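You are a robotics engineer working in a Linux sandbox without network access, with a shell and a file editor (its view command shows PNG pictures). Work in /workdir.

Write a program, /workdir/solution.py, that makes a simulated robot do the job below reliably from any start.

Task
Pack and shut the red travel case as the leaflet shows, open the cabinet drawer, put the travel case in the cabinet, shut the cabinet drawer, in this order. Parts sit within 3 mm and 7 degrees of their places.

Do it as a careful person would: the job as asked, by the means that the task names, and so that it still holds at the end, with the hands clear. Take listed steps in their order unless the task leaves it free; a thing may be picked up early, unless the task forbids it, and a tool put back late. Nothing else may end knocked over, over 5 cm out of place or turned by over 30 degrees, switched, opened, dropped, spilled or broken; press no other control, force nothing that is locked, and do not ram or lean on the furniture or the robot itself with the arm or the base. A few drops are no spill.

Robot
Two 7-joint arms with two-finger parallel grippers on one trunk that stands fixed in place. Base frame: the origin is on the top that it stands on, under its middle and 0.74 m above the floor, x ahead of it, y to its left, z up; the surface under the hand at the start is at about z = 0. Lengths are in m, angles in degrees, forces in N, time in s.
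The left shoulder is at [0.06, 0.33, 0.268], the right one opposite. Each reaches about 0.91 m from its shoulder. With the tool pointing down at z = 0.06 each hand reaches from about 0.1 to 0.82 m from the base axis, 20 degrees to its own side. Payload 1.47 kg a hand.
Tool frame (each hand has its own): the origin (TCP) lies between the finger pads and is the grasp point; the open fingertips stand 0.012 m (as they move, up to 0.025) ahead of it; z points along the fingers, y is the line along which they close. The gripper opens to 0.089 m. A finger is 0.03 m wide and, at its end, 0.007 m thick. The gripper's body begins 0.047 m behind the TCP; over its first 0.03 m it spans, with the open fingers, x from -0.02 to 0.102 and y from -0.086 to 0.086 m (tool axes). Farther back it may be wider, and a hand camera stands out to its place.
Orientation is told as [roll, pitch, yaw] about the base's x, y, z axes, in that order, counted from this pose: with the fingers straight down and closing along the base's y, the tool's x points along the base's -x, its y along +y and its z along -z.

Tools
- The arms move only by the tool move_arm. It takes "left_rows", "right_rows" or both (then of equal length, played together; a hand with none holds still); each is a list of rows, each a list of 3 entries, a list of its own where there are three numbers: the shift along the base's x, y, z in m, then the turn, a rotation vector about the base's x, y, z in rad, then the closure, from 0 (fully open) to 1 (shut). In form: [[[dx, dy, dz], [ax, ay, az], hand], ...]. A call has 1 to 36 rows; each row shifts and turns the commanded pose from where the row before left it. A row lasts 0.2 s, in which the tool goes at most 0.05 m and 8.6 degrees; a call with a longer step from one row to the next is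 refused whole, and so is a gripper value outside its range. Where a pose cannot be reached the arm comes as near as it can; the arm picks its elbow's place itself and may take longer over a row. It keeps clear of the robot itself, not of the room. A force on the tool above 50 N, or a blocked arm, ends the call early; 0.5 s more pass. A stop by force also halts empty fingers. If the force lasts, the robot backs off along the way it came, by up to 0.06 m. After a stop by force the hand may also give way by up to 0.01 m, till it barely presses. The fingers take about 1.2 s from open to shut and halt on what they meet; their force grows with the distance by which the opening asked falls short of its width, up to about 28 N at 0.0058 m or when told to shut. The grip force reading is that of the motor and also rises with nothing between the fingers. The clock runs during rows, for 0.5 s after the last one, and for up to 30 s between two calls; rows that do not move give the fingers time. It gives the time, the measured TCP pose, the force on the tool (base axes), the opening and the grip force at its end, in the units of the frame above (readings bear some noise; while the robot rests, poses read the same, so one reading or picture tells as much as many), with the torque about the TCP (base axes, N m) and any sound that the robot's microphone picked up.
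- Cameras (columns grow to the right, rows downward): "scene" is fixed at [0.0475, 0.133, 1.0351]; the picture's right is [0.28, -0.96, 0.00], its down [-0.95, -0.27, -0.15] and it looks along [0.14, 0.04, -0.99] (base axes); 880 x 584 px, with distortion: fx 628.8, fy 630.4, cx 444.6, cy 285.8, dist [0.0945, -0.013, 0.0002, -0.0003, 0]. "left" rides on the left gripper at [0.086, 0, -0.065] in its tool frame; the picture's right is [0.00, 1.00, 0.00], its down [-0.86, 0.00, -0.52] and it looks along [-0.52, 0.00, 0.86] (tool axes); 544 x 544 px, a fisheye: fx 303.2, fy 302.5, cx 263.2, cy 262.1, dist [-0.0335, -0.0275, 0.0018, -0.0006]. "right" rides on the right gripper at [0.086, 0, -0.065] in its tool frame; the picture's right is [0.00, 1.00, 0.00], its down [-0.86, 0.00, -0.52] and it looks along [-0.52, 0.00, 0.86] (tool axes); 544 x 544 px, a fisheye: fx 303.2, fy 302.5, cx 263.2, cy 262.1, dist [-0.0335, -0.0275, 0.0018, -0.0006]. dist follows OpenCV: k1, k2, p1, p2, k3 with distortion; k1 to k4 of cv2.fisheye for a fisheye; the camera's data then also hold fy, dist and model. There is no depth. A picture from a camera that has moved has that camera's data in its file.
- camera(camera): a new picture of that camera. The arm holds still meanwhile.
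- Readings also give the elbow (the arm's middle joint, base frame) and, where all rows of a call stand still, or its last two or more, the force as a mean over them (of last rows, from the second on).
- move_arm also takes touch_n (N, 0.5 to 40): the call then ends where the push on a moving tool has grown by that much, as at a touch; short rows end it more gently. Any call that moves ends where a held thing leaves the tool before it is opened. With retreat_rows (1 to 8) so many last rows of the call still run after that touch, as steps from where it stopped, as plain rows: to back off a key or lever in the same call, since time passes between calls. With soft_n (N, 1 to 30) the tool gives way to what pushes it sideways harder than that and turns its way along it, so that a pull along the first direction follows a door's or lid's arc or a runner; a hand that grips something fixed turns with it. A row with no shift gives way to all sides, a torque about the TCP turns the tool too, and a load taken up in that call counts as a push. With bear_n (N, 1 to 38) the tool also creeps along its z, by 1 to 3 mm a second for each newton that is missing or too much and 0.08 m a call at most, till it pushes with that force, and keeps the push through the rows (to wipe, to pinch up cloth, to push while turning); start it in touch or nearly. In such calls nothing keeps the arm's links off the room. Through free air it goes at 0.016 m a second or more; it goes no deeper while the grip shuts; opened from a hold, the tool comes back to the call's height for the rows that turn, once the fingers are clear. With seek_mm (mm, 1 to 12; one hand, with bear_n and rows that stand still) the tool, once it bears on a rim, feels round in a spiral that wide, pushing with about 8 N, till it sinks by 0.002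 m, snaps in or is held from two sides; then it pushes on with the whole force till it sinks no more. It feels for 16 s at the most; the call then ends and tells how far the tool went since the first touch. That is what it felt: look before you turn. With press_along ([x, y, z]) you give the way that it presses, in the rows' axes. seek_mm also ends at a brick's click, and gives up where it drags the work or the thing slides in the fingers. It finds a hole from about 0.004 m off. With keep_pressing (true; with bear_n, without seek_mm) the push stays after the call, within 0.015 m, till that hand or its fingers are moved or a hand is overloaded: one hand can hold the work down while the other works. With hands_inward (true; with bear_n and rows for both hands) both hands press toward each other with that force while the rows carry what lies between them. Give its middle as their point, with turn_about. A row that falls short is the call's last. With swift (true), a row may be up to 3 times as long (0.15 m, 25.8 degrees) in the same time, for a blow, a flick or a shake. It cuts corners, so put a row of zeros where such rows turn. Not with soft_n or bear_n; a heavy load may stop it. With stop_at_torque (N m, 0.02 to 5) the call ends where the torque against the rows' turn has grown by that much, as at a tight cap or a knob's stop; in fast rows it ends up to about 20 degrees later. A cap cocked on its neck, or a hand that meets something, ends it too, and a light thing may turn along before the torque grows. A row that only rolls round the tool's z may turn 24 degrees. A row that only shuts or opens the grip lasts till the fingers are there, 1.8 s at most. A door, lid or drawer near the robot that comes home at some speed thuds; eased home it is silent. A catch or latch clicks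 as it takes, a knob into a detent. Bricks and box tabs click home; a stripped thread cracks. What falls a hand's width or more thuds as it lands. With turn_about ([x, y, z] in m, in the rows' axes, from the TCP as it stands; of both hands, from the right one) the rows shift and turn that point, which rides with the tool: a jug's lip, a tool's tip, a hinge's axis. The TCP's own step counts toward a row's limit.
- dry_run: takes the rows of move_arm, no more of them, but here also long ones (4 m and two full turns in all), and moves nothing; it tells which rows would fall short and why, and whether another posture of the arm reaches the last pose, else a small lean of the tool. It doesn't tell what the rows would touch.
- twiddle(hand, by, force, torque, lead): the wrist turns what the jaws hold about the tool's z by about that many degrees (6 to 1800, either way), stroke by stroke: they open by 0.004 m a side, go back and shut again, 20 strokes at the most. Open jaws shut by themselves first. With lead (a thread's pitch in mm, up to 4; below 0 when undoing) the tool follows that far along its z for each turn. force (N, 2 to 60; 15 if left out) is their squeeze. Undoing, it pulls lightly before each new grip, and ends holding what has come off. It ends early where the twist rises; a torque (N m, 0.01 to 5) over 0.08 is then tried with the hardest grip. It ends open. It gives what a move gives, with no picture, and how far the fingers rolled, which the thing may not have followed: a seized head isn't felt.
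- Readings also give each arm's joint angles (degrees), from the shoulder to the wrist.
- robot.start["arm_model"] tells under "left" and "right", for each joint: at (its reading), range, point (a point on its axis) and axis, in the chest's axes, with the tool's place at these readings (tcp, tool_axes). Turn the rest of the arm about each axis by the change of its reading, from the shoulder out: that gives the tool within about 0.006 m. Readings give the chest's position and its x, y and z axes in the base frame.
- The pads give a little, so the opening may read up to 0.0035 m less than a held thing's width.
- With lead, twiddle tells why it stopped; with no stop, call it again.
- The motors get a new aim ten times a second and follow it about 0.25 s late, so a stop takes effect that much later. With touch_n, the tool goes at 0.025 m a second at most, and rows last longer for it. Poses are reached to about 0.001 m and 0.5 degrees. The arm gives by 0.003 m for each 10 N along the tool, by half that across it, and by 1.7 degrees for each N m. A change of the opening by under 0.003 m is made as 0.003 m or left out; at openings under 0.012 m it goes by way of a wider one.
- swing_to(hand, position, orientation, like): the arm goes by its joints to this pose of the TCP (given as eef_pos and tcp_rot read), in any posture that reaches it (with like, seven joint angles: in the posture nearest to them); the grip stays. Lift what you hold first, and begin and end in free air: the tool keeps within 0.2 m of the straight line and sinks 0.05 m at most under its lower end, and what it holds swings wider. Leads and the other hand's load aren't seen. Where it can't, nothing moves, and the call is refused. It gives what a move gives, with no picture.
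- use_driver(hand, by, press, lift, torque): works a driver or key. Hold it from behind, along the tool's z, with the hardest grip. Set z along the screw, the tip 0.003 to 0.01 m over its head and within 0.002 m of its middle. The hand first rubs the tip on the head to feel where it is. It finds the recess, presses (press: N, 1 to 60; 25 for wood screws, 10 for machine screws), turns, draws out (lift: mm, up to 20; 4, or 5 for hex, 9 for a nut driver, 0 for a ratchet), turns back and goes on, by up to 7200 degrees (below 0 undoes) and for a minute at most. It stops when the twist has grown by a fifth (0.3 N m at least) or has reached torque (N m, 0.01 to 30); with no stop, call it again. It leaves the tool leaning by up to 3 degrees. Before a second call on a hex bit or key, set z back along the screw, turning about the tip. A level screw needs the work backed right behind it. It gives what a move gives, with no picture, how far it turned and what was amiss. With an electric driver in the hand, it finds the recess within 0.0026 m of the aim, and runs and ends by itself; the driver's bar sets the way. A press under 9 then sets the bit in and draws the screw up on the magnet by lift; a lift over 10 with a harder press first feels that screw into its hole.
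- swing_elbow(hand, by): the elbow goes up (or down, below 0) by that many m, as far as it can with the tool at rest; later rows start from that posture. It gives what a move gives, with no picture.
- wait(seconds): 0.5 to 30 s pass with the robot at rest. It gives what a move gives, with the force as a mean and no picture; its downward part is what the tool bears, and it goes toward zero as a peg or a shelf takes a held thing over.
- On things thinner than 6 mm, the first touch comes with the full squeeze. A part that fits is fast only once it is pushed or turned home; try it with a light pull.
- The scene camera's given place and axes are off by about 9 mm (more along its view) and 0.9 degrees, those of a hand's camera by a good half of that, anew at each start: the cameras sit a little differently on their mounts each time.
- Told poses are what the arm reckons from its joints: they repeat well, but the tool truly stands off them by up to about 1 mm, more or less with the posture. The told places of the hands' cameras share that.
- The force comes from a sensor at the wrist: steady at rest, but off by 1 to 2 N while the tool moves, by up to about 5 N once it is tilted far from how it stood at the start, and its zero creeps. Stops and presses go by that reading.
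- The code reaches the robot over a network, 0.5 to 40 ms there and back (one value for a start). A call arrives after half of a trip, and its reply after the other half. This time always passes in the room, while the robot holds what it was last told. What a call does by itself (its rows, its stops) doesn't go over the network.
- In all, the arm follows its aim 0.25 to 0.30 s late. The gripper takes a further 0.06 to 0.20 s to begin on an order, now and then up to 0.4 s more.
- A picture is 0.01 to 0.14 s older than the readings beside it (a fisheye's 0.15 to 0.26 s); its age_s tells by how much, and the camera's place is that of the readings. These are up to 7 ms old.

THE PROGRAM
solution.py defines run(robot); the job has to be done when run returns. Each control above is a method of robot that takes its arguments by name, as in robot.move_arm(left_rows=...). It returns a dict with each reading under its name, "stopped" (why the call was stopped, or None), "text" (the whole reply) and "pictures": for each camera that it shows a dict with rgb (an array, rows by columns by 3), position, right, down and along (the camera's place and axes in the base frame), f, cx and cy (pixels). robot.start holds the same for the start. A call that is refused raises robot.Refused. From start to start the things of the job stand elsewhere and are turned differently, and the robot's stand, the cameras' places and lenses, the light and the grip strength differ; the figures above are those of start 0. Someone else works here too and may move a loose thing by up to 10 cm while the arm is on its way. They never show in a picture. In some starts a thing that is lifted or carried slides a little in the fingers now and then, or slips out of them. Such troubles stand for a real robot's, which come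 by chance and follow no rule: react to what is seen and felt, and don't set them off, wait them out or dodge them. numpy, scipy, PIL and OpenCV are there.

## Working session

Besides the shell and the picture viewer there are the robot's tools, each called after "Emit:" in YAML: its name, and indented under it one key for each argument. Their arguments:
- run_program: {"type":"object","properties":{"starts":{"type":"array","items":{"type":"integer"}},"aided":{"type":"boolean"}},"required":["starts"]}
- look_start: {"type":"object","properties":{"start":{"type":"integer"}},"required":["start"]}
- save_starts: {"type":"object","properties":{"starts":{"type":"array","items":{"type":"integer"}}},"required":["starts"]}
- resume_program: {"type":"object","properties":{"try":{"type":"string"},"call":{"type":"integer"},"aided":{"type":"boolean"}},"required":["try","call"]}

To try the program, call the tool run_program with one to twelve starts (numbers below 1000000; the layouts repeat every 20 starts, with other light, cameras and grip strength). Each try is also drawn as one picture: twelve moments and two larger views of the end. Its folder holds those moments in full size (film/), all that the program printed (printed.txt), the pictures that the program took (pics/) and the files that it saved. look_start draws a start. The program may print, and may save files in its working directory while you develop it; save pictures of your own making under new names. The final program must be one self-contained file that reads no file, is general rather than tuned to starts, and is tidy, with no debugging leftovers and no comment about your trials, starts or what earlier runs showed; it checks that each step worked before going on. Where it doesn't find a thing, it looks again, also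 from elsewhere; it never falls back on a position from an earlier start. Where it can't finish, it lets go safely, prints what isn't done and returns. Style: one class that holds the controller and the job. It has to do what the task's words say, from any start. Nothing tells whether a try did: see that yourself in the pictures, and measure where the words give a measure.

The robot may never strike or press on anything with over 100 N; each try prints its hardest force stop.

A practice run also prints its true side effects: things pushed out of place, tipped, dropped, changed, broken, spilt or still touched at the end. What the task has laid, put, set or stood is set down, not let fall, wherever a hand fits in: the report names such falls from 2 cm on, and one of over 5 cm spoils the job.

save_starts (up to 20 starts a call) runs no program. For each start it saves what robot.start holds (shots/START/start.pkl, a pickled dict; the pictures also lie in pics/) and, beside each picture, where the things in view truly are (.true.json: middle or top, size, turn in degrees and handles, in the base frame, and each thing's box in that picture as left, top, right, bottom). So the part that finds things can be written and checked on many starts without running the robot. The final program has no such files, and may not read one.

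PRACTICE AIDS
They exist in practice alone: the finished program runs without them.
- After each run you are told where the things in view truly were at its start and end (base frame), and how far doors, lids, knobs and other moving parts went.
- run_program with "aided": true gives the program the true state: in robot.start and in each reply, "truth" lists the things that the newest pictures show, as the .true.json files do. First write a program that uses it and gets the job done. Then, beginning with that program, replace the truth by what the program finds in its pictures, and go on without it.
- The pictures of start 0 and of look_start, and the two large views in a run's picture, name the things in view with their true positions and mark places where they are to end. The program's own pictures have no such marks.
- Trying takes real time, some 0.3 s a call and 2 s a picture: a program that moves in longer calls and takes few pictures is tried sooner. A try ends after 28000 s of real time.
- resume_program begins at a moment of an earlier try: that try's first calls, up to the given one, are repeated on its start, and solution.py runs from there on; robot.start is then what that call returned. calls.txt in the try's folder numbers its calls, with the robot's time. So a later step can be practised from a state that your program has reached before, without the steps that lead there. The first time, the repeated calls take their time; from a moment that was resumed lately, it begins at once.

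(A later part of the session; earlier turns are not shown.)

Emit:
run_program:
  starts: [60,61,62,63,64,65,66,67,68,69,70,71]
  aided: true

```text
start 60: the program ran to its end; ended at 1292 s after 948 calls; force stops 0; side effects: none; picture: runs/074_start60/film.png
truly, at the start (base frame, m): travel case middle [0.162, 0.135, 0.007], turned 154.0 degrees; knurled cuticle pusher middle [0.143, -0.052, 0.02], turned -118.0 degrees; brass ear pick middle [0.228, -0.097, 0.02], turned -118.0 degrees; pocket nail file middle [0.172, -0.067, 0.02], turned -118.0 degrees; fingernail clipper middle [0.115, -0.037, 0.021], turned -118.0 degrees; slant tweezers middle [0.256, -0.112, 0.021], turned -118.0 degrees; toenail clipper middle [0.2, -0.082, 0.022], turned -118.0 degrees; cabinet drawer middle [0.366, 0.438, 0.034], slid to 0.0 (shut 0.0, open 0.135); manicure leaflet middle [0.57, 0.03, 0.133], turned -88.0 degrees; one drawer cabinet middle [0.394, 0.429, 0.046], turned -108.0 degrees; toenail clipper elastic middle [0.188, 0.139, 0.008], slid to -0.0 (shut 0.0, open 0.004); slant tweezers elastic middle [0.181, 0.124, 0.007], slid to -0.0 (shut 0.0, open 0.004); fingernail clipper elastic middle [0.174, 0.11, 0.007], slid to -0.0 (shut 0.0, open 0.004); tool rest middle [0.186, -0.074, 0.009], turned -118.0 degrees; pocket nail file elastic middle [0.163, 0.088, 0.009], slid to -0.0 (shut 0.0, open 0.004); brass ear pick elastic middle [0.156, 0.073, 0.009], slid to -0.0 (shut 0.0, open 0.004)
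truly, at the end (base frame, m): cabinet drawer middle [0.366, 0.438, 0.034], slid to 0.0 (shut 0.0, open 0.135); one drawer cabinet middle [0.393, 0.429, 0.046], turned -108.0 degrees
truly, parts that move: cabinet drawer slides from 0 (shut) to 135 (open) mm: 0 at the start, 0 to 135 on the way, 0 at the end; toenail clipper elastic slides from 0 (shut) to 4 (open) mm: -0 at the start, -0 to 0.4 on the way, 0.3 at the end; slant tweezers elastic slides from 0 (shut) to 4 (open) mm: -0 at the start, -0 to 0.5 on the way, 0.4 at the end; fingernail clipper elastic slides from 0 (shut) to 4 (open) mm: -0 at the start, -0 to 0.3 on the way, 0.2 at the end; pocket nail file elastic slides from 0 (shut) to 4 (open) mm: -0 at the start, -0 to 0.3 on the way, 0.3 at the end; brass ear pick elastic slides from 0 (shut) to 4 (open) mm: -0 at the start, -0 to 0.3 on the way, 0.3 at the end; knurled cuticle pusher elastic slides from 0 (shut) to 4 (open) mm: -0 at the start, -0 to 0.3 on the way, 0.3 at the end; travel case lid turns from 0 (shut) to 180 (open) degrees: 180 at the start, -0 to 181 on the way, -0 at the end
pack the cuticle pusher: the right arm stopped: stopped in row 1 (right hand): the held thing left the tool; the commanded pose is now the measured one
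pack the toenail clipper: the right arm stopped: stopped in row 7 (right hand): the held thing left the tool; the commanded pose is now the measured one
pack the toenail clipper: the left hand missed the tool
shut the case: the right arm stopped: out of reach
open the drawer: the drawer is not to be seen
open the drawer: the drawer is not to be seen
open the drawer: the drawer is not to be seen
Done.

start 61: the program ran to its end; ended at 1096 s after 725 calls; force stops 0; side effects: none; picture: runs/074_start61/film.png
truly, at the start (base frame, m): travel case middle [0.329, -0.061, 0.007], turned -35.0 degrees; knurled cuticle pusher middle [0.241, -0.252, 0.02], turned -59.0 degrees; brass ear pick middle [0.323, -0.203, 0.02], turned -59.0 degrees; pocket nail file middle [0.268, -0.235, 0.02], turned -59.0 degrees; fingernail clipper middle [0.213, -0.268, 0.021], turned -59.0 degrees; slant tweezers middle [0.351, -0.186, 0.021], turned -59.0 degrees; toenail clipper middle [0.296, -0.219, 0.022], turned -59.0 degrees; cabinet drawer middle [0.328, 0.252, 0.034], slid to 0.0 (shut 0.0, open 0.135); manicure leaflet middle [0.589, -0.24, 0.133], turned -81.0 degrees; one drawer cabinet middle [0.356, 0.257, 0.046], turned -81.0 degrees; tool rest middle [0.282, -0.227, 0.009], turned -59.0 degrees; toenail clipper elastic middle [0.302, -0.061, 0.008], slid to -0.0 (shut 0.0, open 0.004); slant tweezers elastic middle [0.311, -0.047, 0.007], slid to -0.0 (shut 0.0, open 0.004); fingernail clipper elastic middle [0.32, -0.034, 0.007], slid to -0.0 (shut 0.0, open 0.004); travel case lid middle [0.361, -0.013, 0.004], turned to 180.0 degrees (shut 0.0, open 180.0); pocket nail file elastic middle [0.334, -0.014, 0.009], slid to -0.0 (shut 0.0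, open 0.004)
truly, at the end (base frame, m): cabinet drawer middle [0.349, 0.257, 0.034], slid to -0.0 (shut 0.0, open 0.135)
truly, parts that move: cabinet drawer slides from 0 (shut) to 135 (open) mm: 0 at the start, 0 to 131.3 on the way, -0 at the end; toenail clipper elastic slides from 0 (shut) to 4 (open) mm: -0 at the start, -0 to 0.4 on the way, 0.3 at the end; slant tweezers elastic slides from 0 (shut) to 4 (open) mm: -0 at the start, -0 to 0.5 on the way, 0.4 at the end; fingernail clipper elastic slides from 0 (shut) to 4 (open) mm: -0 at the start, -0 to 0.4 on the way, 0.3 at the end; travel case lid turns from 0 (shut) to 180 (open) degrees: 180 at the start, -0 to 181 on the way, -0 at the end; pocket nail file elastic slides from 0 (shut) to 4 (open) mm: -0 at the start, -0 to 0.3 on the way, 0.3 at the end; knurled cuticle pusher elastic slides from 0 (shut) to 4 (open) mm: -0 at the start, -0 to 0.3 on the way, 0.3 at the end; brass ear pick elastic slides from 0 (shut) to 4 (open) mm: -0 at the start, -0 to 0.3 on the way, 0.3 at the end
Done.

start 62: the program ran to its end; ended at 1207 s after 804 calls; force stops 0; side effects: none; picture: runs/074_start62/film.png
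truly, at the start (base frame, m): travel case middle [0.295, 0.043, 0.007], turned 86.0 degrees; knurled cuticle pusher middle [0.264, -0.227, 0.02], turned -81.0 degrees; brass ear pick middle [0.359, -0.212, 0.02], turned -81.0 degrees; pocket nail file middle [0.296, -0.222, 0.02], turned -81.0 degrees; fingernail clipper middle [0.233, -0.232, 0.021], turned -81.0 degrees; slant tweezers middle [0.391, -0.206, 0.021], turned -81.0 degrees; toenail clipper middle [0.327, -0.217, 0.022], turned -81.0 degrees; cabinet drawer middle [0.37, 0.321, 0.034], slid to 0.0 (shut 0.0, open 0.135); one drawer cabinet middle [0.396, 0.309, 0.046], turned -115.0 degrees; toenail clipper elastic middle [0.309, 0.02, 0.008], slid to -0.0 (shut 0.0, open 0.004); manicure leaflet middle [0.611, -0.136, 0.133], turned -90.0 degrees; slant tweezers elastic middle [0.292, 0.021, 0.007], slid to -0.0 (shut 0.0, open 0.004); fingernail clipper elastic middle [0.276, 0.022, 0.007], slid to -0.0 (shut 0.0, open 0.004); pocket nail file elastic middle [0.252, 0.024, 0.009], slid to -0.0 (shut 0.0, open 0.004); brass ear pick elastic middle [0.236, 0.025, 0.009], slid to -0.0 (shut 0.0, open 0.004); knurled cuticle pusher elastic middle [0.219, 0.026, 0.009], slid to -0.0 (shut 0.0, open 0.004)
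truly, at the end (base frame, m): cabinet drawer middle [0.37, 0.321, 0.034], slid to -0.0 (shut 0.0, open 0.135); one drawer cabinet middle [0.396, 0.309, 0.046], turned -115.0 degrees
truly, parts that move: cabinet drawer slides from 0 (shut) to 135 (open) mm: 0 at the start, 0 to 135 on the way, -0 at the end; toenail clipper elastic slides from 0 (shut) to 4 (open) mm: -0 at the start, -0 to 0.3 on the way, 0.3 at the end; slant tweezers elastic slides from 0 (shut) to 4 (open) mm: -0 at the start, -0 to 0.4 on the way, 0.4 at the end; fingernail clipper elastic slides from 0 (shut) to 4 (open) mm: -0 at the start, -0 to 0.3 on the way, 0.2 at the end; pocket nail file elastic slides from 0 (shut) to 4 (open) mm: -0 at the start, -0 to 0.3 on the way, 0.3 at the end; brass ear pick elastic slides from 0 (shut) to 4 (open) mm: -0 at the start, -0 to 0.3 on the way, 0.3 at the end; knurled cuticle pusher elastic slides from 0 (shut) to 4 (open) mm: -0 at the start, -0 to 0.3 on the way, 0.3 at the end; travel case lid turns from 0 (shut) to 180 (open) degrees: 180 at the start, -0 to 181 on the way, -0 at the end
Done.

start 63: the program ran to its end; ended at 1285 s after 895 calls; force stops 0; side effects: none; picture: runs/074_start63/film.png
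truly, at the start (base frame, m): travel case middle [0.315, 0.017, 0.007], turned 7.0 degrees; knurled cuticle pusher middle [0.314, -0.146, 0.02], turned -121.0 degrees; brass ear pick middle [0.396, -0.196, 0.02], turned -121.0 degrees; pocket nail file middle [0.341, -0.163, 0.02], turned -121.0 degrees; fingernail clipper middle [0.286, -0.129, 0.021], turned -121.0 degrees; slant tweezers middle [0.423, -0.213, 0.021], turned -121.0 degrees; toenail clipper middle [0.368, -0.179, 0.022], turned -121.0 degrees; cabinet drawer middle [0.47, 0.379, 0.034], slid to 0.0 (shut 0.0, open 0.135); one drawer cabinet middle [0.498, 0.382, 0.046], turned -84.0 degrees; manicure leaflet middle [0.603, -0.065, 0.133], turned -94.0 degrees; toenail clipper elastic middle [0.296, -0.001, 0.008], slid to -0.0 (shut 0.0, open 0.004); tool rest middle [0.355, -0.171, 0.009], turned -121.0 degrees; slant tweezers elastic middle [0.294, 0.016, 0.007], slid to -0.0 (shut 0.0, open 0.004); fingernail clipper elastic middle [0.292, 0.031, 0.007], slid to -0.0 (shut 0.0, open 0.004); pocket nail file elastic middle [0.289, 0.056, 0.009], slid to -0.0 (shut 0.0, open 0.004); knurled cuticle pusher elastic middle [0.285, 0.089, 0.009], slid to -0.0 (shut 0.0, open 0.004)
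truly, at the end (base frame, m): cabinet drawer middle [0.47, 0.379, 0.034], slid to -0.0 (shut 0.0, open 0.135); one drawer cabinet middle [0.498, 0.382, 0.046], turned -84.0 degrees
truly, parts that move: cabinet drawer slides from 0 (shut) to 135 (open) mm: 0 at the start, 0 to 135 on the way, -0 at the end; toenail clipper elastic slides from 0 (shut) to 4 (open) mm: -0 at the start, -0 to 0.4 on the way, 0.3 at the end; slant tweezers elastic slides from 0 (shut) to 4 (open) mm: -0 at the start, -0 to 0.5 on the way, 0.4 at the end; fingernail clipper elastic slides from 0 (shut) to 4 (open) mm: -0 at the start, -0 to 0.4 on the way, 0.3 at the end; pocket nail file elastic slides from 0 (shut) to 4 (open) mm: -0 at the start, -0 to 0.3 on the way, 0.3 at the end; knurled cuticle pusher elastic slides from 0 (shut) to 4 (open) mm: -0 at the start, -0 to 0.3 on the way, 0.3 at the end; travel case lid turns from 0 (shut) to 180 (open) degrees: 180 at the start, -0 to 181 on the way, -0 at the end; brass ear pick elastic slides from 0 (shut) to 4 (open) mm: -0 at the start, -0 to 0.3 on the way, 0.3 at the end
shut the case: the right arm stopped: out of reach
Done.

start 64: the program ran to its end; ended at 910 s after 599 calls; force stops 0; side effects: none; picture: runs/074_start64/film.png
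truly, at the start (base frame, m): travel case middle [0.203, 0.089, 0.007], turned -26.0 degrees; knurled cuticle pusher middle [0.253, -0.087, 0.02], turned -111.0 degrees; brass ear pick middle [0.343, -0.121, 0.02], turned -111.0 degrees; pocket nail file middle [0.283, -0.098, 0.02], turned -111.0 degrees; fingernail clipper middle [0.223, -0.076, 0.021], turned -111.0 degrees; slant tweezers middle [0.373, -0.132, 0.021], turned -111.0 degrees; toenail clipper middle [0.313, -0.11, 0.022], turned -111.0 degrees; cabinet drawer middle [0.438, 0.335, 0.034], slid to 0.0 (shut 0.0, open 0.135); manicure leaflet middle [0.553, -0.102, 0.133], turned -82.0 degrees; one drawer cabinet middle [0.463, 0.321, 0.046], turned -120.0 degrees; tool rest middle [0.298, -0.104, 0.009], turned -111.0 degrees; travel case lid middle [0.229, 0.141, 0.004], turned to 180.0 degrees (shut 0.0, open 180.0); pocket nail file elastic middle [0.202, 0.136, 0.009], slid to -0.0 (shut 0.0, open 0.004); brass ear pick elastic middle [0.209, 0.151, 0.009], slid to -0.0 (shut 0.0, open 0.004); fingernail clipper elastic middle [0.191, 0.114, 0.007], slid to -0.0 (shut 0.0, open 0.004); slant tweezers elastic middle [0.184, 0.099, 0.007], slid to -0.0 (shut 0.0, open 0.004)
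truly, at the end (base frame, m): cabinet drawer middle [0.437, 0.335, 0.034], slid to 0.0004 (shut 0.0, open 0.135)
truly, parts that move: cabinet drawer slides from 0 (shut) to 135 (open) mm: 0 at the start, 0 to 135 on the way, 0.4 at the end; travel case lid turns from 0 (shut) to 180 (open) degrees: 180 at the start, -0 to 181 on the way, -0 at the end; pocket nail file elastic slides from 0 (shut) to 4 (open) mm: -0 at the start, -0 to 0.3 on the way, 0.3 at the end; brass ear pick elastic slides from 0 (shut) to 4 (open) mm: -0 at the start, -0 to 0.3 on the way, 0.3 at the end; fingernail clipper elastic slides from 0 (shut) to 4 (open) mm: -0 at the start, -0 to 0.4 on the way, 0.3 at the end; slant tweezers elastic slides from 0 (shut) to 4 (open) mm: -0 at the start, -0 to 0.4 on the way, 0.4 at the end; toenail clipper elastic slides from 0 (shut) to 4 (open) mm: -0 at the start, -0 to 0.4 on the way, 0.3 at the end; knurled cuticle pusher elastic slides from 0 (shut) to 4 (open) mm: -0 at the start, -0 to 0.3 on the way, 0.3 at the end
Done.

start 65: the program ran to its end; ended at 1016 s after 678 calls; force stops 0; side effects: none; picture: runs/074_start65/film.png
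truly, at the start (base frame, m): travel case middle [0.358, -0.07, 0.007], turned 7.0 degrees; knurled cuticle pusher middle [0.301, -0.208, 0.02], turned -91.0 degrees; brass ear pick middle [0.397, -0.21, 0.02], turned -91.0 degrees; pocket nail file middle [0.333, -0.208, 0.02], turned -91.0 degrees; fingernail clipper middle [0.269, -0.207, 0.021], turned -91.0 degrees; slant tweezers middle [0.429, -0.21, 0.021], turned -91.0 degrees; toenail clipper middle [0.365, -0.209, 0.022], turned -91.0 degrees; cabinet drawer middle [0.425, 0.261, 0.034], slid to 0.0 (shut 0.0, open 0.135); one drawer cabinet middle [0.454, 0.26, 0.046], turned -93.0 degrees; tool rest middle [0.349, -0.209, 0.009], turned -91.0 degrees; manicure leaflet middle [0.656, -0.149, 0.133], turned -100.0 degrees; toenail clipper elastic middle [0.338, -0.088, 0.008], slid to -0.0 (shut 0.0, open 0.004); slant tweezers elastic middle [0.336, -0.072, 0.007], slid to -0.0 (shut 0.0, open 0.004); knurled cuticle pusher elastic middle [0.326, 0.001, 0.009], slid to -0.0 (shut 0.0, open 0.004); fingernail clipper elastic middle [0.334, -0.056, 0.007], slid to -0.0 (shut 0.0, open 0.004); travel case lid middle [0.35, -0.013, 0.004], turned to 180.0 degrees (shut 0.0, open 180.0)
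truly, at the end (base frame, m): cabinet drawer middle [0.424, 0.262, 0.034], slid to -0.0 (shut 0.0, open 0.135)
truly, parts that move: cabinet drawer slides from 0 (shut) to 135 (open) mm: 0 at the start, 0 to 135 on the way, -0 at the end; toenail clipper elastic slides from 0 (shut) to 4 (open) mm: -0 at the start, -0 to 0.4 on the way, 0.3 at the end; slant tweezers elastic slides from 0 (shut) to 4 (open) mm: -0 at the start, -0 to 0.5 on the way, 0.4 at the end; knurled cuticle pusher elastic slides from 0 (shut) to 4 (open) mm: -0 at the start, -0 to 0.3 on the way, 0.3 at the end; fingernail clipper elastic slides from 0 (shut) to 4 (open) mm: -0 at the start, -0 to 0.4 on the way, 0.3 at the end; travel case lid turns from 0 (shut) to 180 (open) degrees: 180 at the start, -0 to 181 on the way, -0 at the end; brass ear pick elastic slides from 0 (shut) to 4 (open) mm: -0 at the start, -0 to 0.3 on the way, 0.3 at the end; pocket nail file elastic slides from 0 (shut) to 4 (open) mm: -0 at the start, -0 to 0.3 on the way, 0.3 at the end
shut the case: the right arm stopped: out of reach
Done.

start 66: the program ran to its end; ended at 1314 s after 880 calls; force stops 1, the hardest at 50 N; side effects: none; picture: runs/074_start66/film.png
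truly, at the start (base frame, m): travel case middle [0.406, -0.07, 0.007], turned -4.0 degrees; knurled cuticle pusher middle [0.311, -0.305, 0.02], turned -81.0 degrees; brass ear pick middle [0.406, -0.29, 0.02], turned -81.0 degrees; pocket nail file middle [0.342, -0.3, 0.02], turned -81.0 degrees; fingernail clipper middle [0.279, -0.31, 0.021], turned -81.0 degrees; slant tweezers middle [0.437, -0.285, 0.021], turned -81.0 degrees; toenail clipper middle [0.374, -0.295, 0.022], turned -81.0 degrees; cabinet drawer middle [0.367, 0.246, 0.034], slid to 0.0 (shut 0.0, open 0.135); toenail clipper elastic middle [0.383, -0.084, 0.008], slid to -0.0 (shut 0.0, open 0.004); slant tweezers elastic middle [0.384, -0.068, 0.007], slid to -0.0 (shut 0.0, open 0.004); one drawer cabinet middle [0.391, 0.23, 0.046], turned -124.0 degrees; fingernail clipper elastic middle [0.385, -0.052, 0.007], slid to -0.0 (shut 0.0, open 0.004); pocket nail file elastic middle [0.387, -0.027, 0.009], slid to -0.0 (shut 0.0, open 0.004); brass ear pick elastic middle [0.388, -0.011, 0.009], slid to -0.0 (shut 0.0, open 0.004); travel case lid middle [0.41, -0.012, 0.004], turned to 180.0 degrees (shut 0.0, open 180.0); knurled cuticle pusher elastic middle [0.389, 0.006, 0.009], slid to -0.0 (shut 0.0, open 0.004)
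truly, at the end (base frame, m): cabinet drawer middle [0.367, 0.246, 0.034], slid to -0.0 (shut 0.0, open 0.135)
truly, parts that move: cabinet drawer slides from 0 (shut) to 135 (open) mm: 0 at the start, 0 to 135 on the way, -0 at the end; toenail clipper elastic slides from 0 (shut) to 4 (open) mm: -0 at the start, -0 to 0.4 on the way, 0.3 at the end; slant tweezers elastic slides from 0 (shut) to 4 (open) mm: -0 at the start, -0 to 0.5 on the way, 0.4 at the end; fingernail clipper elastic slides from 0 (shut) to 4 (open) mm: -0 at the start, -0 to 0.5 on the way, 0.3 at the end; pocket nail file elastic slides from 0 (shut) to 4 (open) mm: -0 at the start, -0 to 0.3 on the way, 0.3 at the end; brass ear pick elastic slides from 0 (shut) to 4 (open) mm: -0 at the start, -0 to 0.3 on the way, 0.3 at the end; travel case lid turns from 0 (shut) to 180 (open) degrees: 180 at the start, -0 to 181 on the way, -0 at the end; knurled cuticle pusher elastic slides from 0 (shut) to 4 (open) mm: -0 at the start, -0 to 0.3 on the way, 0.3 at the end
calibrate the right hand's camera: the right arm stopped: stopped in row 9 (right hand): the force on the tool passed its limit at 50 N (the readings are from after the stop); the commanded pose is now the measured one
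Done.

start 67: the program ran to its end; ended at 1479 s after 936 calls; force stops 0; side effects: none; picture: runs/074_start67/film.png
truly, at the start (base frame, m): travel case middle [0.251, -0.046, 0.007], turned 84.0 degrees; brass ear pick middle [0.209, -0.183, 0.02], turned -89.0 degrees; pocket nail file middle [0.145, -0.184, 0.02], turned -89.0 degrees; fingernail clipper middle [0.081, -0.185, 0.021], turned -89.0 degrees; slant tweezers middle [0.241, -0.182, 0.021], turned -89.0 degrees; toenail clipper middle [0.177, -0.183, 0.022], turned -89.0 degrees; cabinet drawer middle [0.331, 0.279, 0.034], slid to 0.0 (shut 0.0, open 0.135); manicure leaflet middle [0.542, -0.181, 0.133], turned -81.0 degrees; one drawer cabinet middle [0.358, 0.287, 0.046], turned -72.0 degrees; toenail clipper elastic middle [0.264, -0.069, 0.008], slid to -0.0 (shut 0.0, open 0.004); slant tweezers elastic middle [0.248, -0.068, 0.007], slid to -0.0 (shut 0.0, open 0.004); fingernail clipper elastic middle [0.232, -0.066, 0.007], slid to -0.0 (shut 0.0, open 0.004); pocket nail file elastic middle [0.207, -0.064, 0.009], slid to -0.0 (shut 0.0, open 0.004); brass ear pick elastic middle [0.191, -0.062, 0.009], slid to -0.0 (shut 0.0, open 0.004); travel case lid middle [0.193, -0.04, 0.004], turned to 180.0 degrees (shut 0.0, open 180.0); knurled cuticle pusher elastic middle [0.174, -0.06, 0.009], slid to -0.0 (shut 0.0, open 0.004)
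truly, at the end (base frame, m): cabinet drawer middle [0.36, 0.291, 0.034], slid to 0.0 (shut 0.0, open 0.135); one drawer cabinet middle [0.388, 0.299, 0.046], turned -72.0 degrees
truly, parts that move: cabinet drawer slides from 0 (shut) to 135 (open) mm: 0 at the start, 0 to 131.8 on the way, 0 at the end; toenail clipper elastic slides from 0 (shut) to 4 (open) mm: -0 at the start, -0 to 0.4 on the way, 0.3 at the end; slant tweezers elastic slides from 0 (shut) to 4 (open) mm: -0 at the start, -0 to 0.5 on the way, 0.4 at the end; fingernail clipper elastic slides from 0 (shut) to 4 (open) mm: -0 at the start, -0 to 0.4 on the way, 0.3 at the end; pocket nail file elastic slides from 0 (shut) to 4 (open) mm: -0 at the start, -0 to 0.3 on the way, 0.3 at the end; brass ear pick elastic slides from 0 (shut) to 4 (open) mm: -0 at the start, -0 to 0.3 on the way, 0.3 at the end; travel case lid turns from 0 (shut) to 180 (open) degrees: 180 at the start, -0 to 181 on the way, -0 at the end; knurled cuticle pusher elastic slides from 0 (shut) to 4 (open) mm: -0 at the start, -0 to 0.3 on the way, 0.3 at the end
Done.

start 68: the program ran to its end; ended at 1146 s after 844 calls; force stops 0; side effects: none; picture: runs/074_start68/film.png
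truly, at the start (base frame, m): travel case middle [0.304, -0.028, 0.007], turned -74.0 degrees; knurled cuticle pusher middle [0.235, -0.201, 0.02], turned -83.0 degrees; brass ear pick middle [0.33, -0.189, 0.02], turned -83.0 degrees; pocket nail file middle [0.266, -0.197, 0.02], turned -83.0 degrees; fingernail clipper middle [0.203, -0.205, 0.021], turned -83.0 degrees; slant tweezers middle [0.362, -0.185, 0.021], turned -83.0 degrees; toenail clipper middle [0.298, -0.193, 0.022], turned -83.0 degrees; cabinet drawer middle [0.401, 0.362, 0.034], slid to 0.0 (shut 0.0, open 0.135); manicure leaflet middle [0.534, -0.071, 0.133], turned -81.0 degrees; knurled cuticle pusher elastic middle [0.37, 0.013, 0.009], slid to -0.0 (shut 0.0, open 0.004); travel case lid middle [0.36, -0.012, 0.004], turned to 180.0 degrees (shut 0.0, open 180.0); brass ear pick elastic middle [0.354, 0.009, 0.009], slid to -0.0 (shut 0.0, open 0.004); pocket nail file elastic middle [0.338, 0.004, 0.009], slid to -0.0 (shut 0.0, open 0.004); fingernail clipper elastic middle [0.315, -0.002, 0.007], slid to -0.0 (shut 0.0, open 0.004); one drawer cabinet middle [0.429, 0.356, 0.046], turned -102.0 degrees; slant tweezers elastic middle [0.299, -0.006, 0.007], slid to -0.0 (shut 0.0, open 0.004)
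truly, at the end (base frame, m): travel case middle [0.251, 0.063, 0.007], turned -128.0 degrees; knurled cuticle pusher middle [0.286, 0.065, 0.06], turned -127.0 degrees; brass ear pick middle [0.287, 0.062, 0.043], turned -128.0 degrees; pocket nail file middle [0.289, 0.061, 0.027], turned -128.0 degrees; fingernail clipper middle [0.277, 0.069, 0.008], turned -128.0 degrees; slant tweezers middle [0.264, 0.079, 0.007], turned -127.0 degrees; toenail clipper middle [0.251, 0.09, 0.009], turned -127.0 degrees; cabinet drawer middle [0.401, 0.362, 0.034], slid to 0.0 (shut 0.0, open 0.135); travel case lid middle [0.278, 0.043, 0.043], turned to 81.6 degrees (shut 0.0, open 180.0); knurled cuticle pusher elastic middle [0.286, 0.065, 0.059], slid to 0.0003 (shut 0.0, open 0.004); brass ear pick elastic middle [0.288, 0.063, 0.043], slid to 0.0003 (shut 0.0, open 0.004); toenail clipper elastic middle [0.252, 0.09, 0.008], slid to 0.0004 (shut 0.0, open 0.004); slant tweezers elastic middle [0.265, 0.08, 0.008], slid to 0.0004 (shut 0.0, open 0.004); pocket nail file elastic middle [0.289, 0.062, 0.026], slid to 0.0002 (shut 0.0, open 0.004); fingernail clipper elastic middle [0.278, 0.07, 0.008], slid to 0.0003 (shut 0.0, open 0.004); tool rest middle [0.322, -0.156, 0.009], turned -103.0 degrees
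truly, parts that move: cabinet drawer slides from 0 (shut) to 135 (open) mm: 0 at the start, 0 to 0 on the way, 0 at the end; knurled cuticle pusher elastic slides from 0 (shut) to 4 (open) mm: -0 at the start, -0 to 0.3 on the way, 0.3 at the end; travel case lid turns from 0 (shut) to 180 (open) degrees: 180 at the start, 81.6 to 181 on the way, 81.6 at the end; brass ear pick elastic slides from 0 (shut) to 4 (open) mm: -0 at the start, -0 to 0.3 on the way, 0.3 at the end; pocket nail file elastic slides from 0 (shut) to 4 (open) mm: -0 at the start, -0 to 0.3 on the way, 0.2 at the end; fingernail clipper elastic slides from 0 (shut) to 4 (open) mm: -0 at the start, -0 to 0.4 on the way, 0.3 at the end; slant tweezers elastic slides from 0 (shut) to 4 (open) mm: -0 at the start, -0 to 0.5 on the way, 0.4 at the end; toenail clipper elastic slides from 0 (shut) to 4 (open) mm: -0 at the start, -0 to 0.4 on the way, 0.4 at the end
shut the case: the left arm stopped: out of reach
shut the case: the left arm finds no way there
shut the case: the left arm finds no way there
shut the case: the left arm finds no way there
shut the case: the left arm finds no way there
shut the case: the left arm finds no way there
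Not done: shut the case, clear the drawer's way, open the drawer, put the case in the drawer, shut the drawer, tidy up

start 69: the program ran to its end; ended at 1155 s after 780 calls; force stops 0; side effects: none; picture: runs/074_start69/film.png
truly, at the start (base frame, m): travel case middle [0.354, -0.166, 0.007], turned 95.0 degrees; knurled cuticle pusher middle [0.099, -0.192, 0.02], turned -90.0 degrees; brass ear pick middle [0.195, -0.192, 0.02], turned -90.0 degrees; pocket nail file middle [0.131, -0.192, 0.02], turned -90.0 degrees; fingernail clipper middle [0.067, -0.192, 0.021], turned -90.0 degrees; slant tweezers middle [0.227, -0.192, 0.021], turned -90.0 degrees; toenail clipper middle [0.163, -0.192, 0.022], turned -90.0 degrees; cabinet drawer middle [0.372, 0.206, 0.034], slid to 0.0 (shut 0.0, open 0.135); manicure leaflet middle [0.542, -0.197, 0.133], turned -87.0 degrees; toenail clipper elastic middle [0.371, -0.187, 0.008], slid to -0.0 (shut 0.0, open 0.004); slant tweezers elastic middle [0.355, -0.188, 0.007], slid to -0.0 (shut 0.0, open 0.004); one drawer cabinet middle [0.401, 0.209, 0.046], turned -84.0 degrees; fingernail clipper elastic middle [0.339, -0.19, 0.007], slid to -0.0 (shut 0.0, open 0.004); pocket nail file elastic middle [0.315, -0.192, 0.009], slid to -0.0 (shut 0.0, open 0.004); brass ear pick elastic middle [0.298, -0.194, 0.009], slid to -0.0 (shut 0.0, open 0.004); knurled cuticle pusher elastic middle [0.282, -0.195, 0.009], slid to -0.0 (shut 0.0, open 0.004)
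truly, at the end (base frame, m): cabinet drawer middle [0.372, 0.206, 0.034], slid to -0.0 (shut 0.0, open 0.135)
truly, parts that move: cabinet drawer slides from 0 (shut) to 135 (open) mm: 0 at the start, 0 to 135 on the way, -0 at the end; toenail clipper elastic slides from 0 (shut) to 4 (open) mm: -0 at the start, -0 to 0.5 on the way, 0.4 at the end; slant tweezers elastic slides from 0 (shut) to 4 (open) mm: -0 at the start, -0 to 0.5 on the way, 0.4 at the end; fingernail clipper elastic slides from 0 (shut) to 4 (open) mm: -0 at the start, -0 to 0.6 on the way, 0.4 at the end; pocket nail file elastic slides from 0 (shut) to 4 (open) mm: -0 at the start, -0 to 0.3 on the way, 0.3 at the end; brass ear pick elastic slides from 0 (shut) to 4 (open) mm: -0 at the start, -0 to 0.3 on the way, 0.3 at the end; knurled cuticle pusher elastic slides from 0 (shut) to 4 (open) mm: -0 at the start, -0 to 0.3 on the way, 0.3 at the end; travel case lid turns from 0 (shut) to 180 (open) degrees: 180 at the start, -0 to 181 on the way, -0 at the end
Done.

start 70: the program ran to its end; ended at 1076 s after 727 calls; force stops 0; side effects: none; picture: runs/074_start70/film.png
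truly, at the start (base frame, m): travel case middle [0.414, -0.084, 0.007], turned 6.0 degrees; knurled cuticle pusher middle [0.348, -0.182, 0.02], turned -95.0 degrees; brass ear pick middle [0.444, -0.191, 0.02], turned -95.0 degrees; pocket nail file middle [0.38, -0.185, 0.02], turned -95.0 degrees; fingernail clipper middle [0.317, -0.179, 0.021], turned -95.0 degrees; slant tweezers middle [0.476, -0.194, 0.021], turned -95.0 degrees; toenail clipper middle [0.412, -0.188, 0.022], turned -95.0 degrees; cabinet drawer middle [0.378, 0.232, 0.034], slid to 0.0 (shut 0.0, open 0.135); one drawer cabinet middle [0.407, 0.232, 0.046], turned -90.0 degrees; knurled cuticle pusher elastic middle [0.384, -0.012, 0.009], slid to -0.0 (shut 0.0, open 0.004); travel case lid middle [0.408, -0.026, 0.004], turned to 180.0 degrees (shut 0.0, open 180.0); brass ear pick elastic middle [0.386, -0.029, 0.009], slid to -0.0 (shut 0.0, open 0.004); pocket nail file elastic middle [0.388, -0.045, 0.009], slid to -0.0 (shut 0.0, open 0.004); tool rest middle [0.396, -0.186, 0.009], turned -95.0 degrees; toenail clipper elastic middle [0.394, -0.102, 0.008], slid to -0.0 (shut 0.0, open 0.004); slant tweezers elastic middle [0.392, -0.085, 0.007], slid to -0.0 (shut 0.0, open 0.004)
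truly, at the end (base frame, m): cabinet drawer middle [0.378, 0.232, 0.034], slid to 0.0 (shut 0.0, open 0.135)
truly, parts that move: cabinet drawer slides from 0 (shut) to 135 (open) mm: 0 at the start, 0 to 135 on the way, 0 at the end; knurled cuticle pusher elastic slides from 0 (shut) to 4 (open) mm: -0 at the start, -0 to 0.3 on the way, 0.3 at the end; travel case lid turns from 0 (shut) to 180 (open) degrees: 180 at the start, -0 to 181 on the way, -0 at the end; brass ear pick elastic slides from 0 (shut) to 4 (open) mm: -0 at the start, -0 to 0.3 on the way, 0.3 at the end; pocket nail file elastic slides from 0 (shut) to 4 (open) mm: -0 at the start, -0 to 0.3 on the way, 0.3 at the end; toenail clipper elastic slides from 0 (shut) to 4 (open) mm: -0 at the start, -0 to 0.4 on the way, 0.3 at the end; slant tweezers elastic slides from 0 (shut) to 4 (open) mm: -0 at the start, -0 to 0.5 on the way, 0.4 at the end; fingernail clipper elastic slides from 0 (shut) to 4 (open) mm: -0 at the start, -0 to 0.6 on the way, 0.5 at the end
Done.

start 71: the program ran to its end; ended at 1015 s after 680 calls; force stops 0; side effects: none; picture: runs/074_start71/film.png
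truly, at the start (base frame, m): travel case middle [0.321, -0.062, 0.007], turned -41.0 degrees; knurled cuticle pusher middle [0.181, -0.222, 0.02], turned -96.0 degrees; brass ear pick middle [0.276, -0.232, 0.02], turned -96.0 degrees; pocket nail file middle [0.213, -0.225, 0.02], turned -96.0 degrees; fingernail clipper middle [0.149, -0.219, 0.021], turned -96.0 degrees; slant tweezers middle [0.308, -0.235, 0.021], turned -96.0 degrees; toenail clipper middle [0.244, -0.228, 0.022], turned -96.0 degrees; cabinet drawer middle [0.384, 0.248, 0.034], slid to 0.0 (shut 0.0, open 0.135); manicure leaflet middle [0.581, -0.174, 0.133], turned -79.0 degrees; one drawer cabinet middle [0.411, 0.256, 0.046], turned -73.0 degrees; knurled cuticle pusher elastic middle [0.353, 0.009, 0.009], slid to -0.0 (shut 0.0, open 0.004); toenail clipper elastic middle [0.294, -0.059, 0.008], slid to -0.0 (shut 0.0, open 0.004); slant tweezers elastic middle [0.305, -0.047, 0.007], slid to -0.0 (shut 0.0, open 0.004); tool rest middle [0.228, -0.227, 0.009], turned -96.0 degrees; fingernail clipper elastic middle [0.316, -0.035, 0.007], slid to -0.0 (shut 0.0, open 0.004); travel case lid middle [0.359, -0.018, 0.004], turned to 180.0 degrees (shut 0.0, open 180.0)
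truly, at the end (base frame, m): cabinet drawer middle [0.384, 0.248, 0.034], slid to 0.0 (shut 0.0, open 0.135)
truly, parts that move: cabinet drawer slides from 0 (shut) to 135 (open) mm: 0 at the start, 0 to 135 on the way, 0 at the end; knurled cuticle pusher elastic slides from 0 (shut) to 4 (open) mm: -0 at the start, -0 to 0.3 on the way, 0.3 at the end; toenail clipper elastic slides from 0 (shut) to 4 (open) mm: -0 at the start, -0 to 0.4 on the way, 0.3 at the end; slant tweezers elastic slides from 0 (shut) to 4 (open) mm: -0 at the start, -0 to 0.5 on the way, 0.4 at the end; fingernail clipper elastic slides from 0 (shut) to 4 (open) mm: -0 at the start, -0 to 0.5 on the way, 0.4 at the end; travel case lid turns from 0 (shut) to 180 (open) degrees: 180 at the start, -0 to 181 on the way, -0 at the end; brass ear pick elastic slides from 0 (shut) to 4 (open) mm: -0 at the start, -0 to 0.3 on the way, 0.3 at the end; pocket nail file elastic slides from 0 (shut) to 4 (open) mm: -0 at the start, -0 to 0.3 on the way, 0.3 at the end
Done.
```

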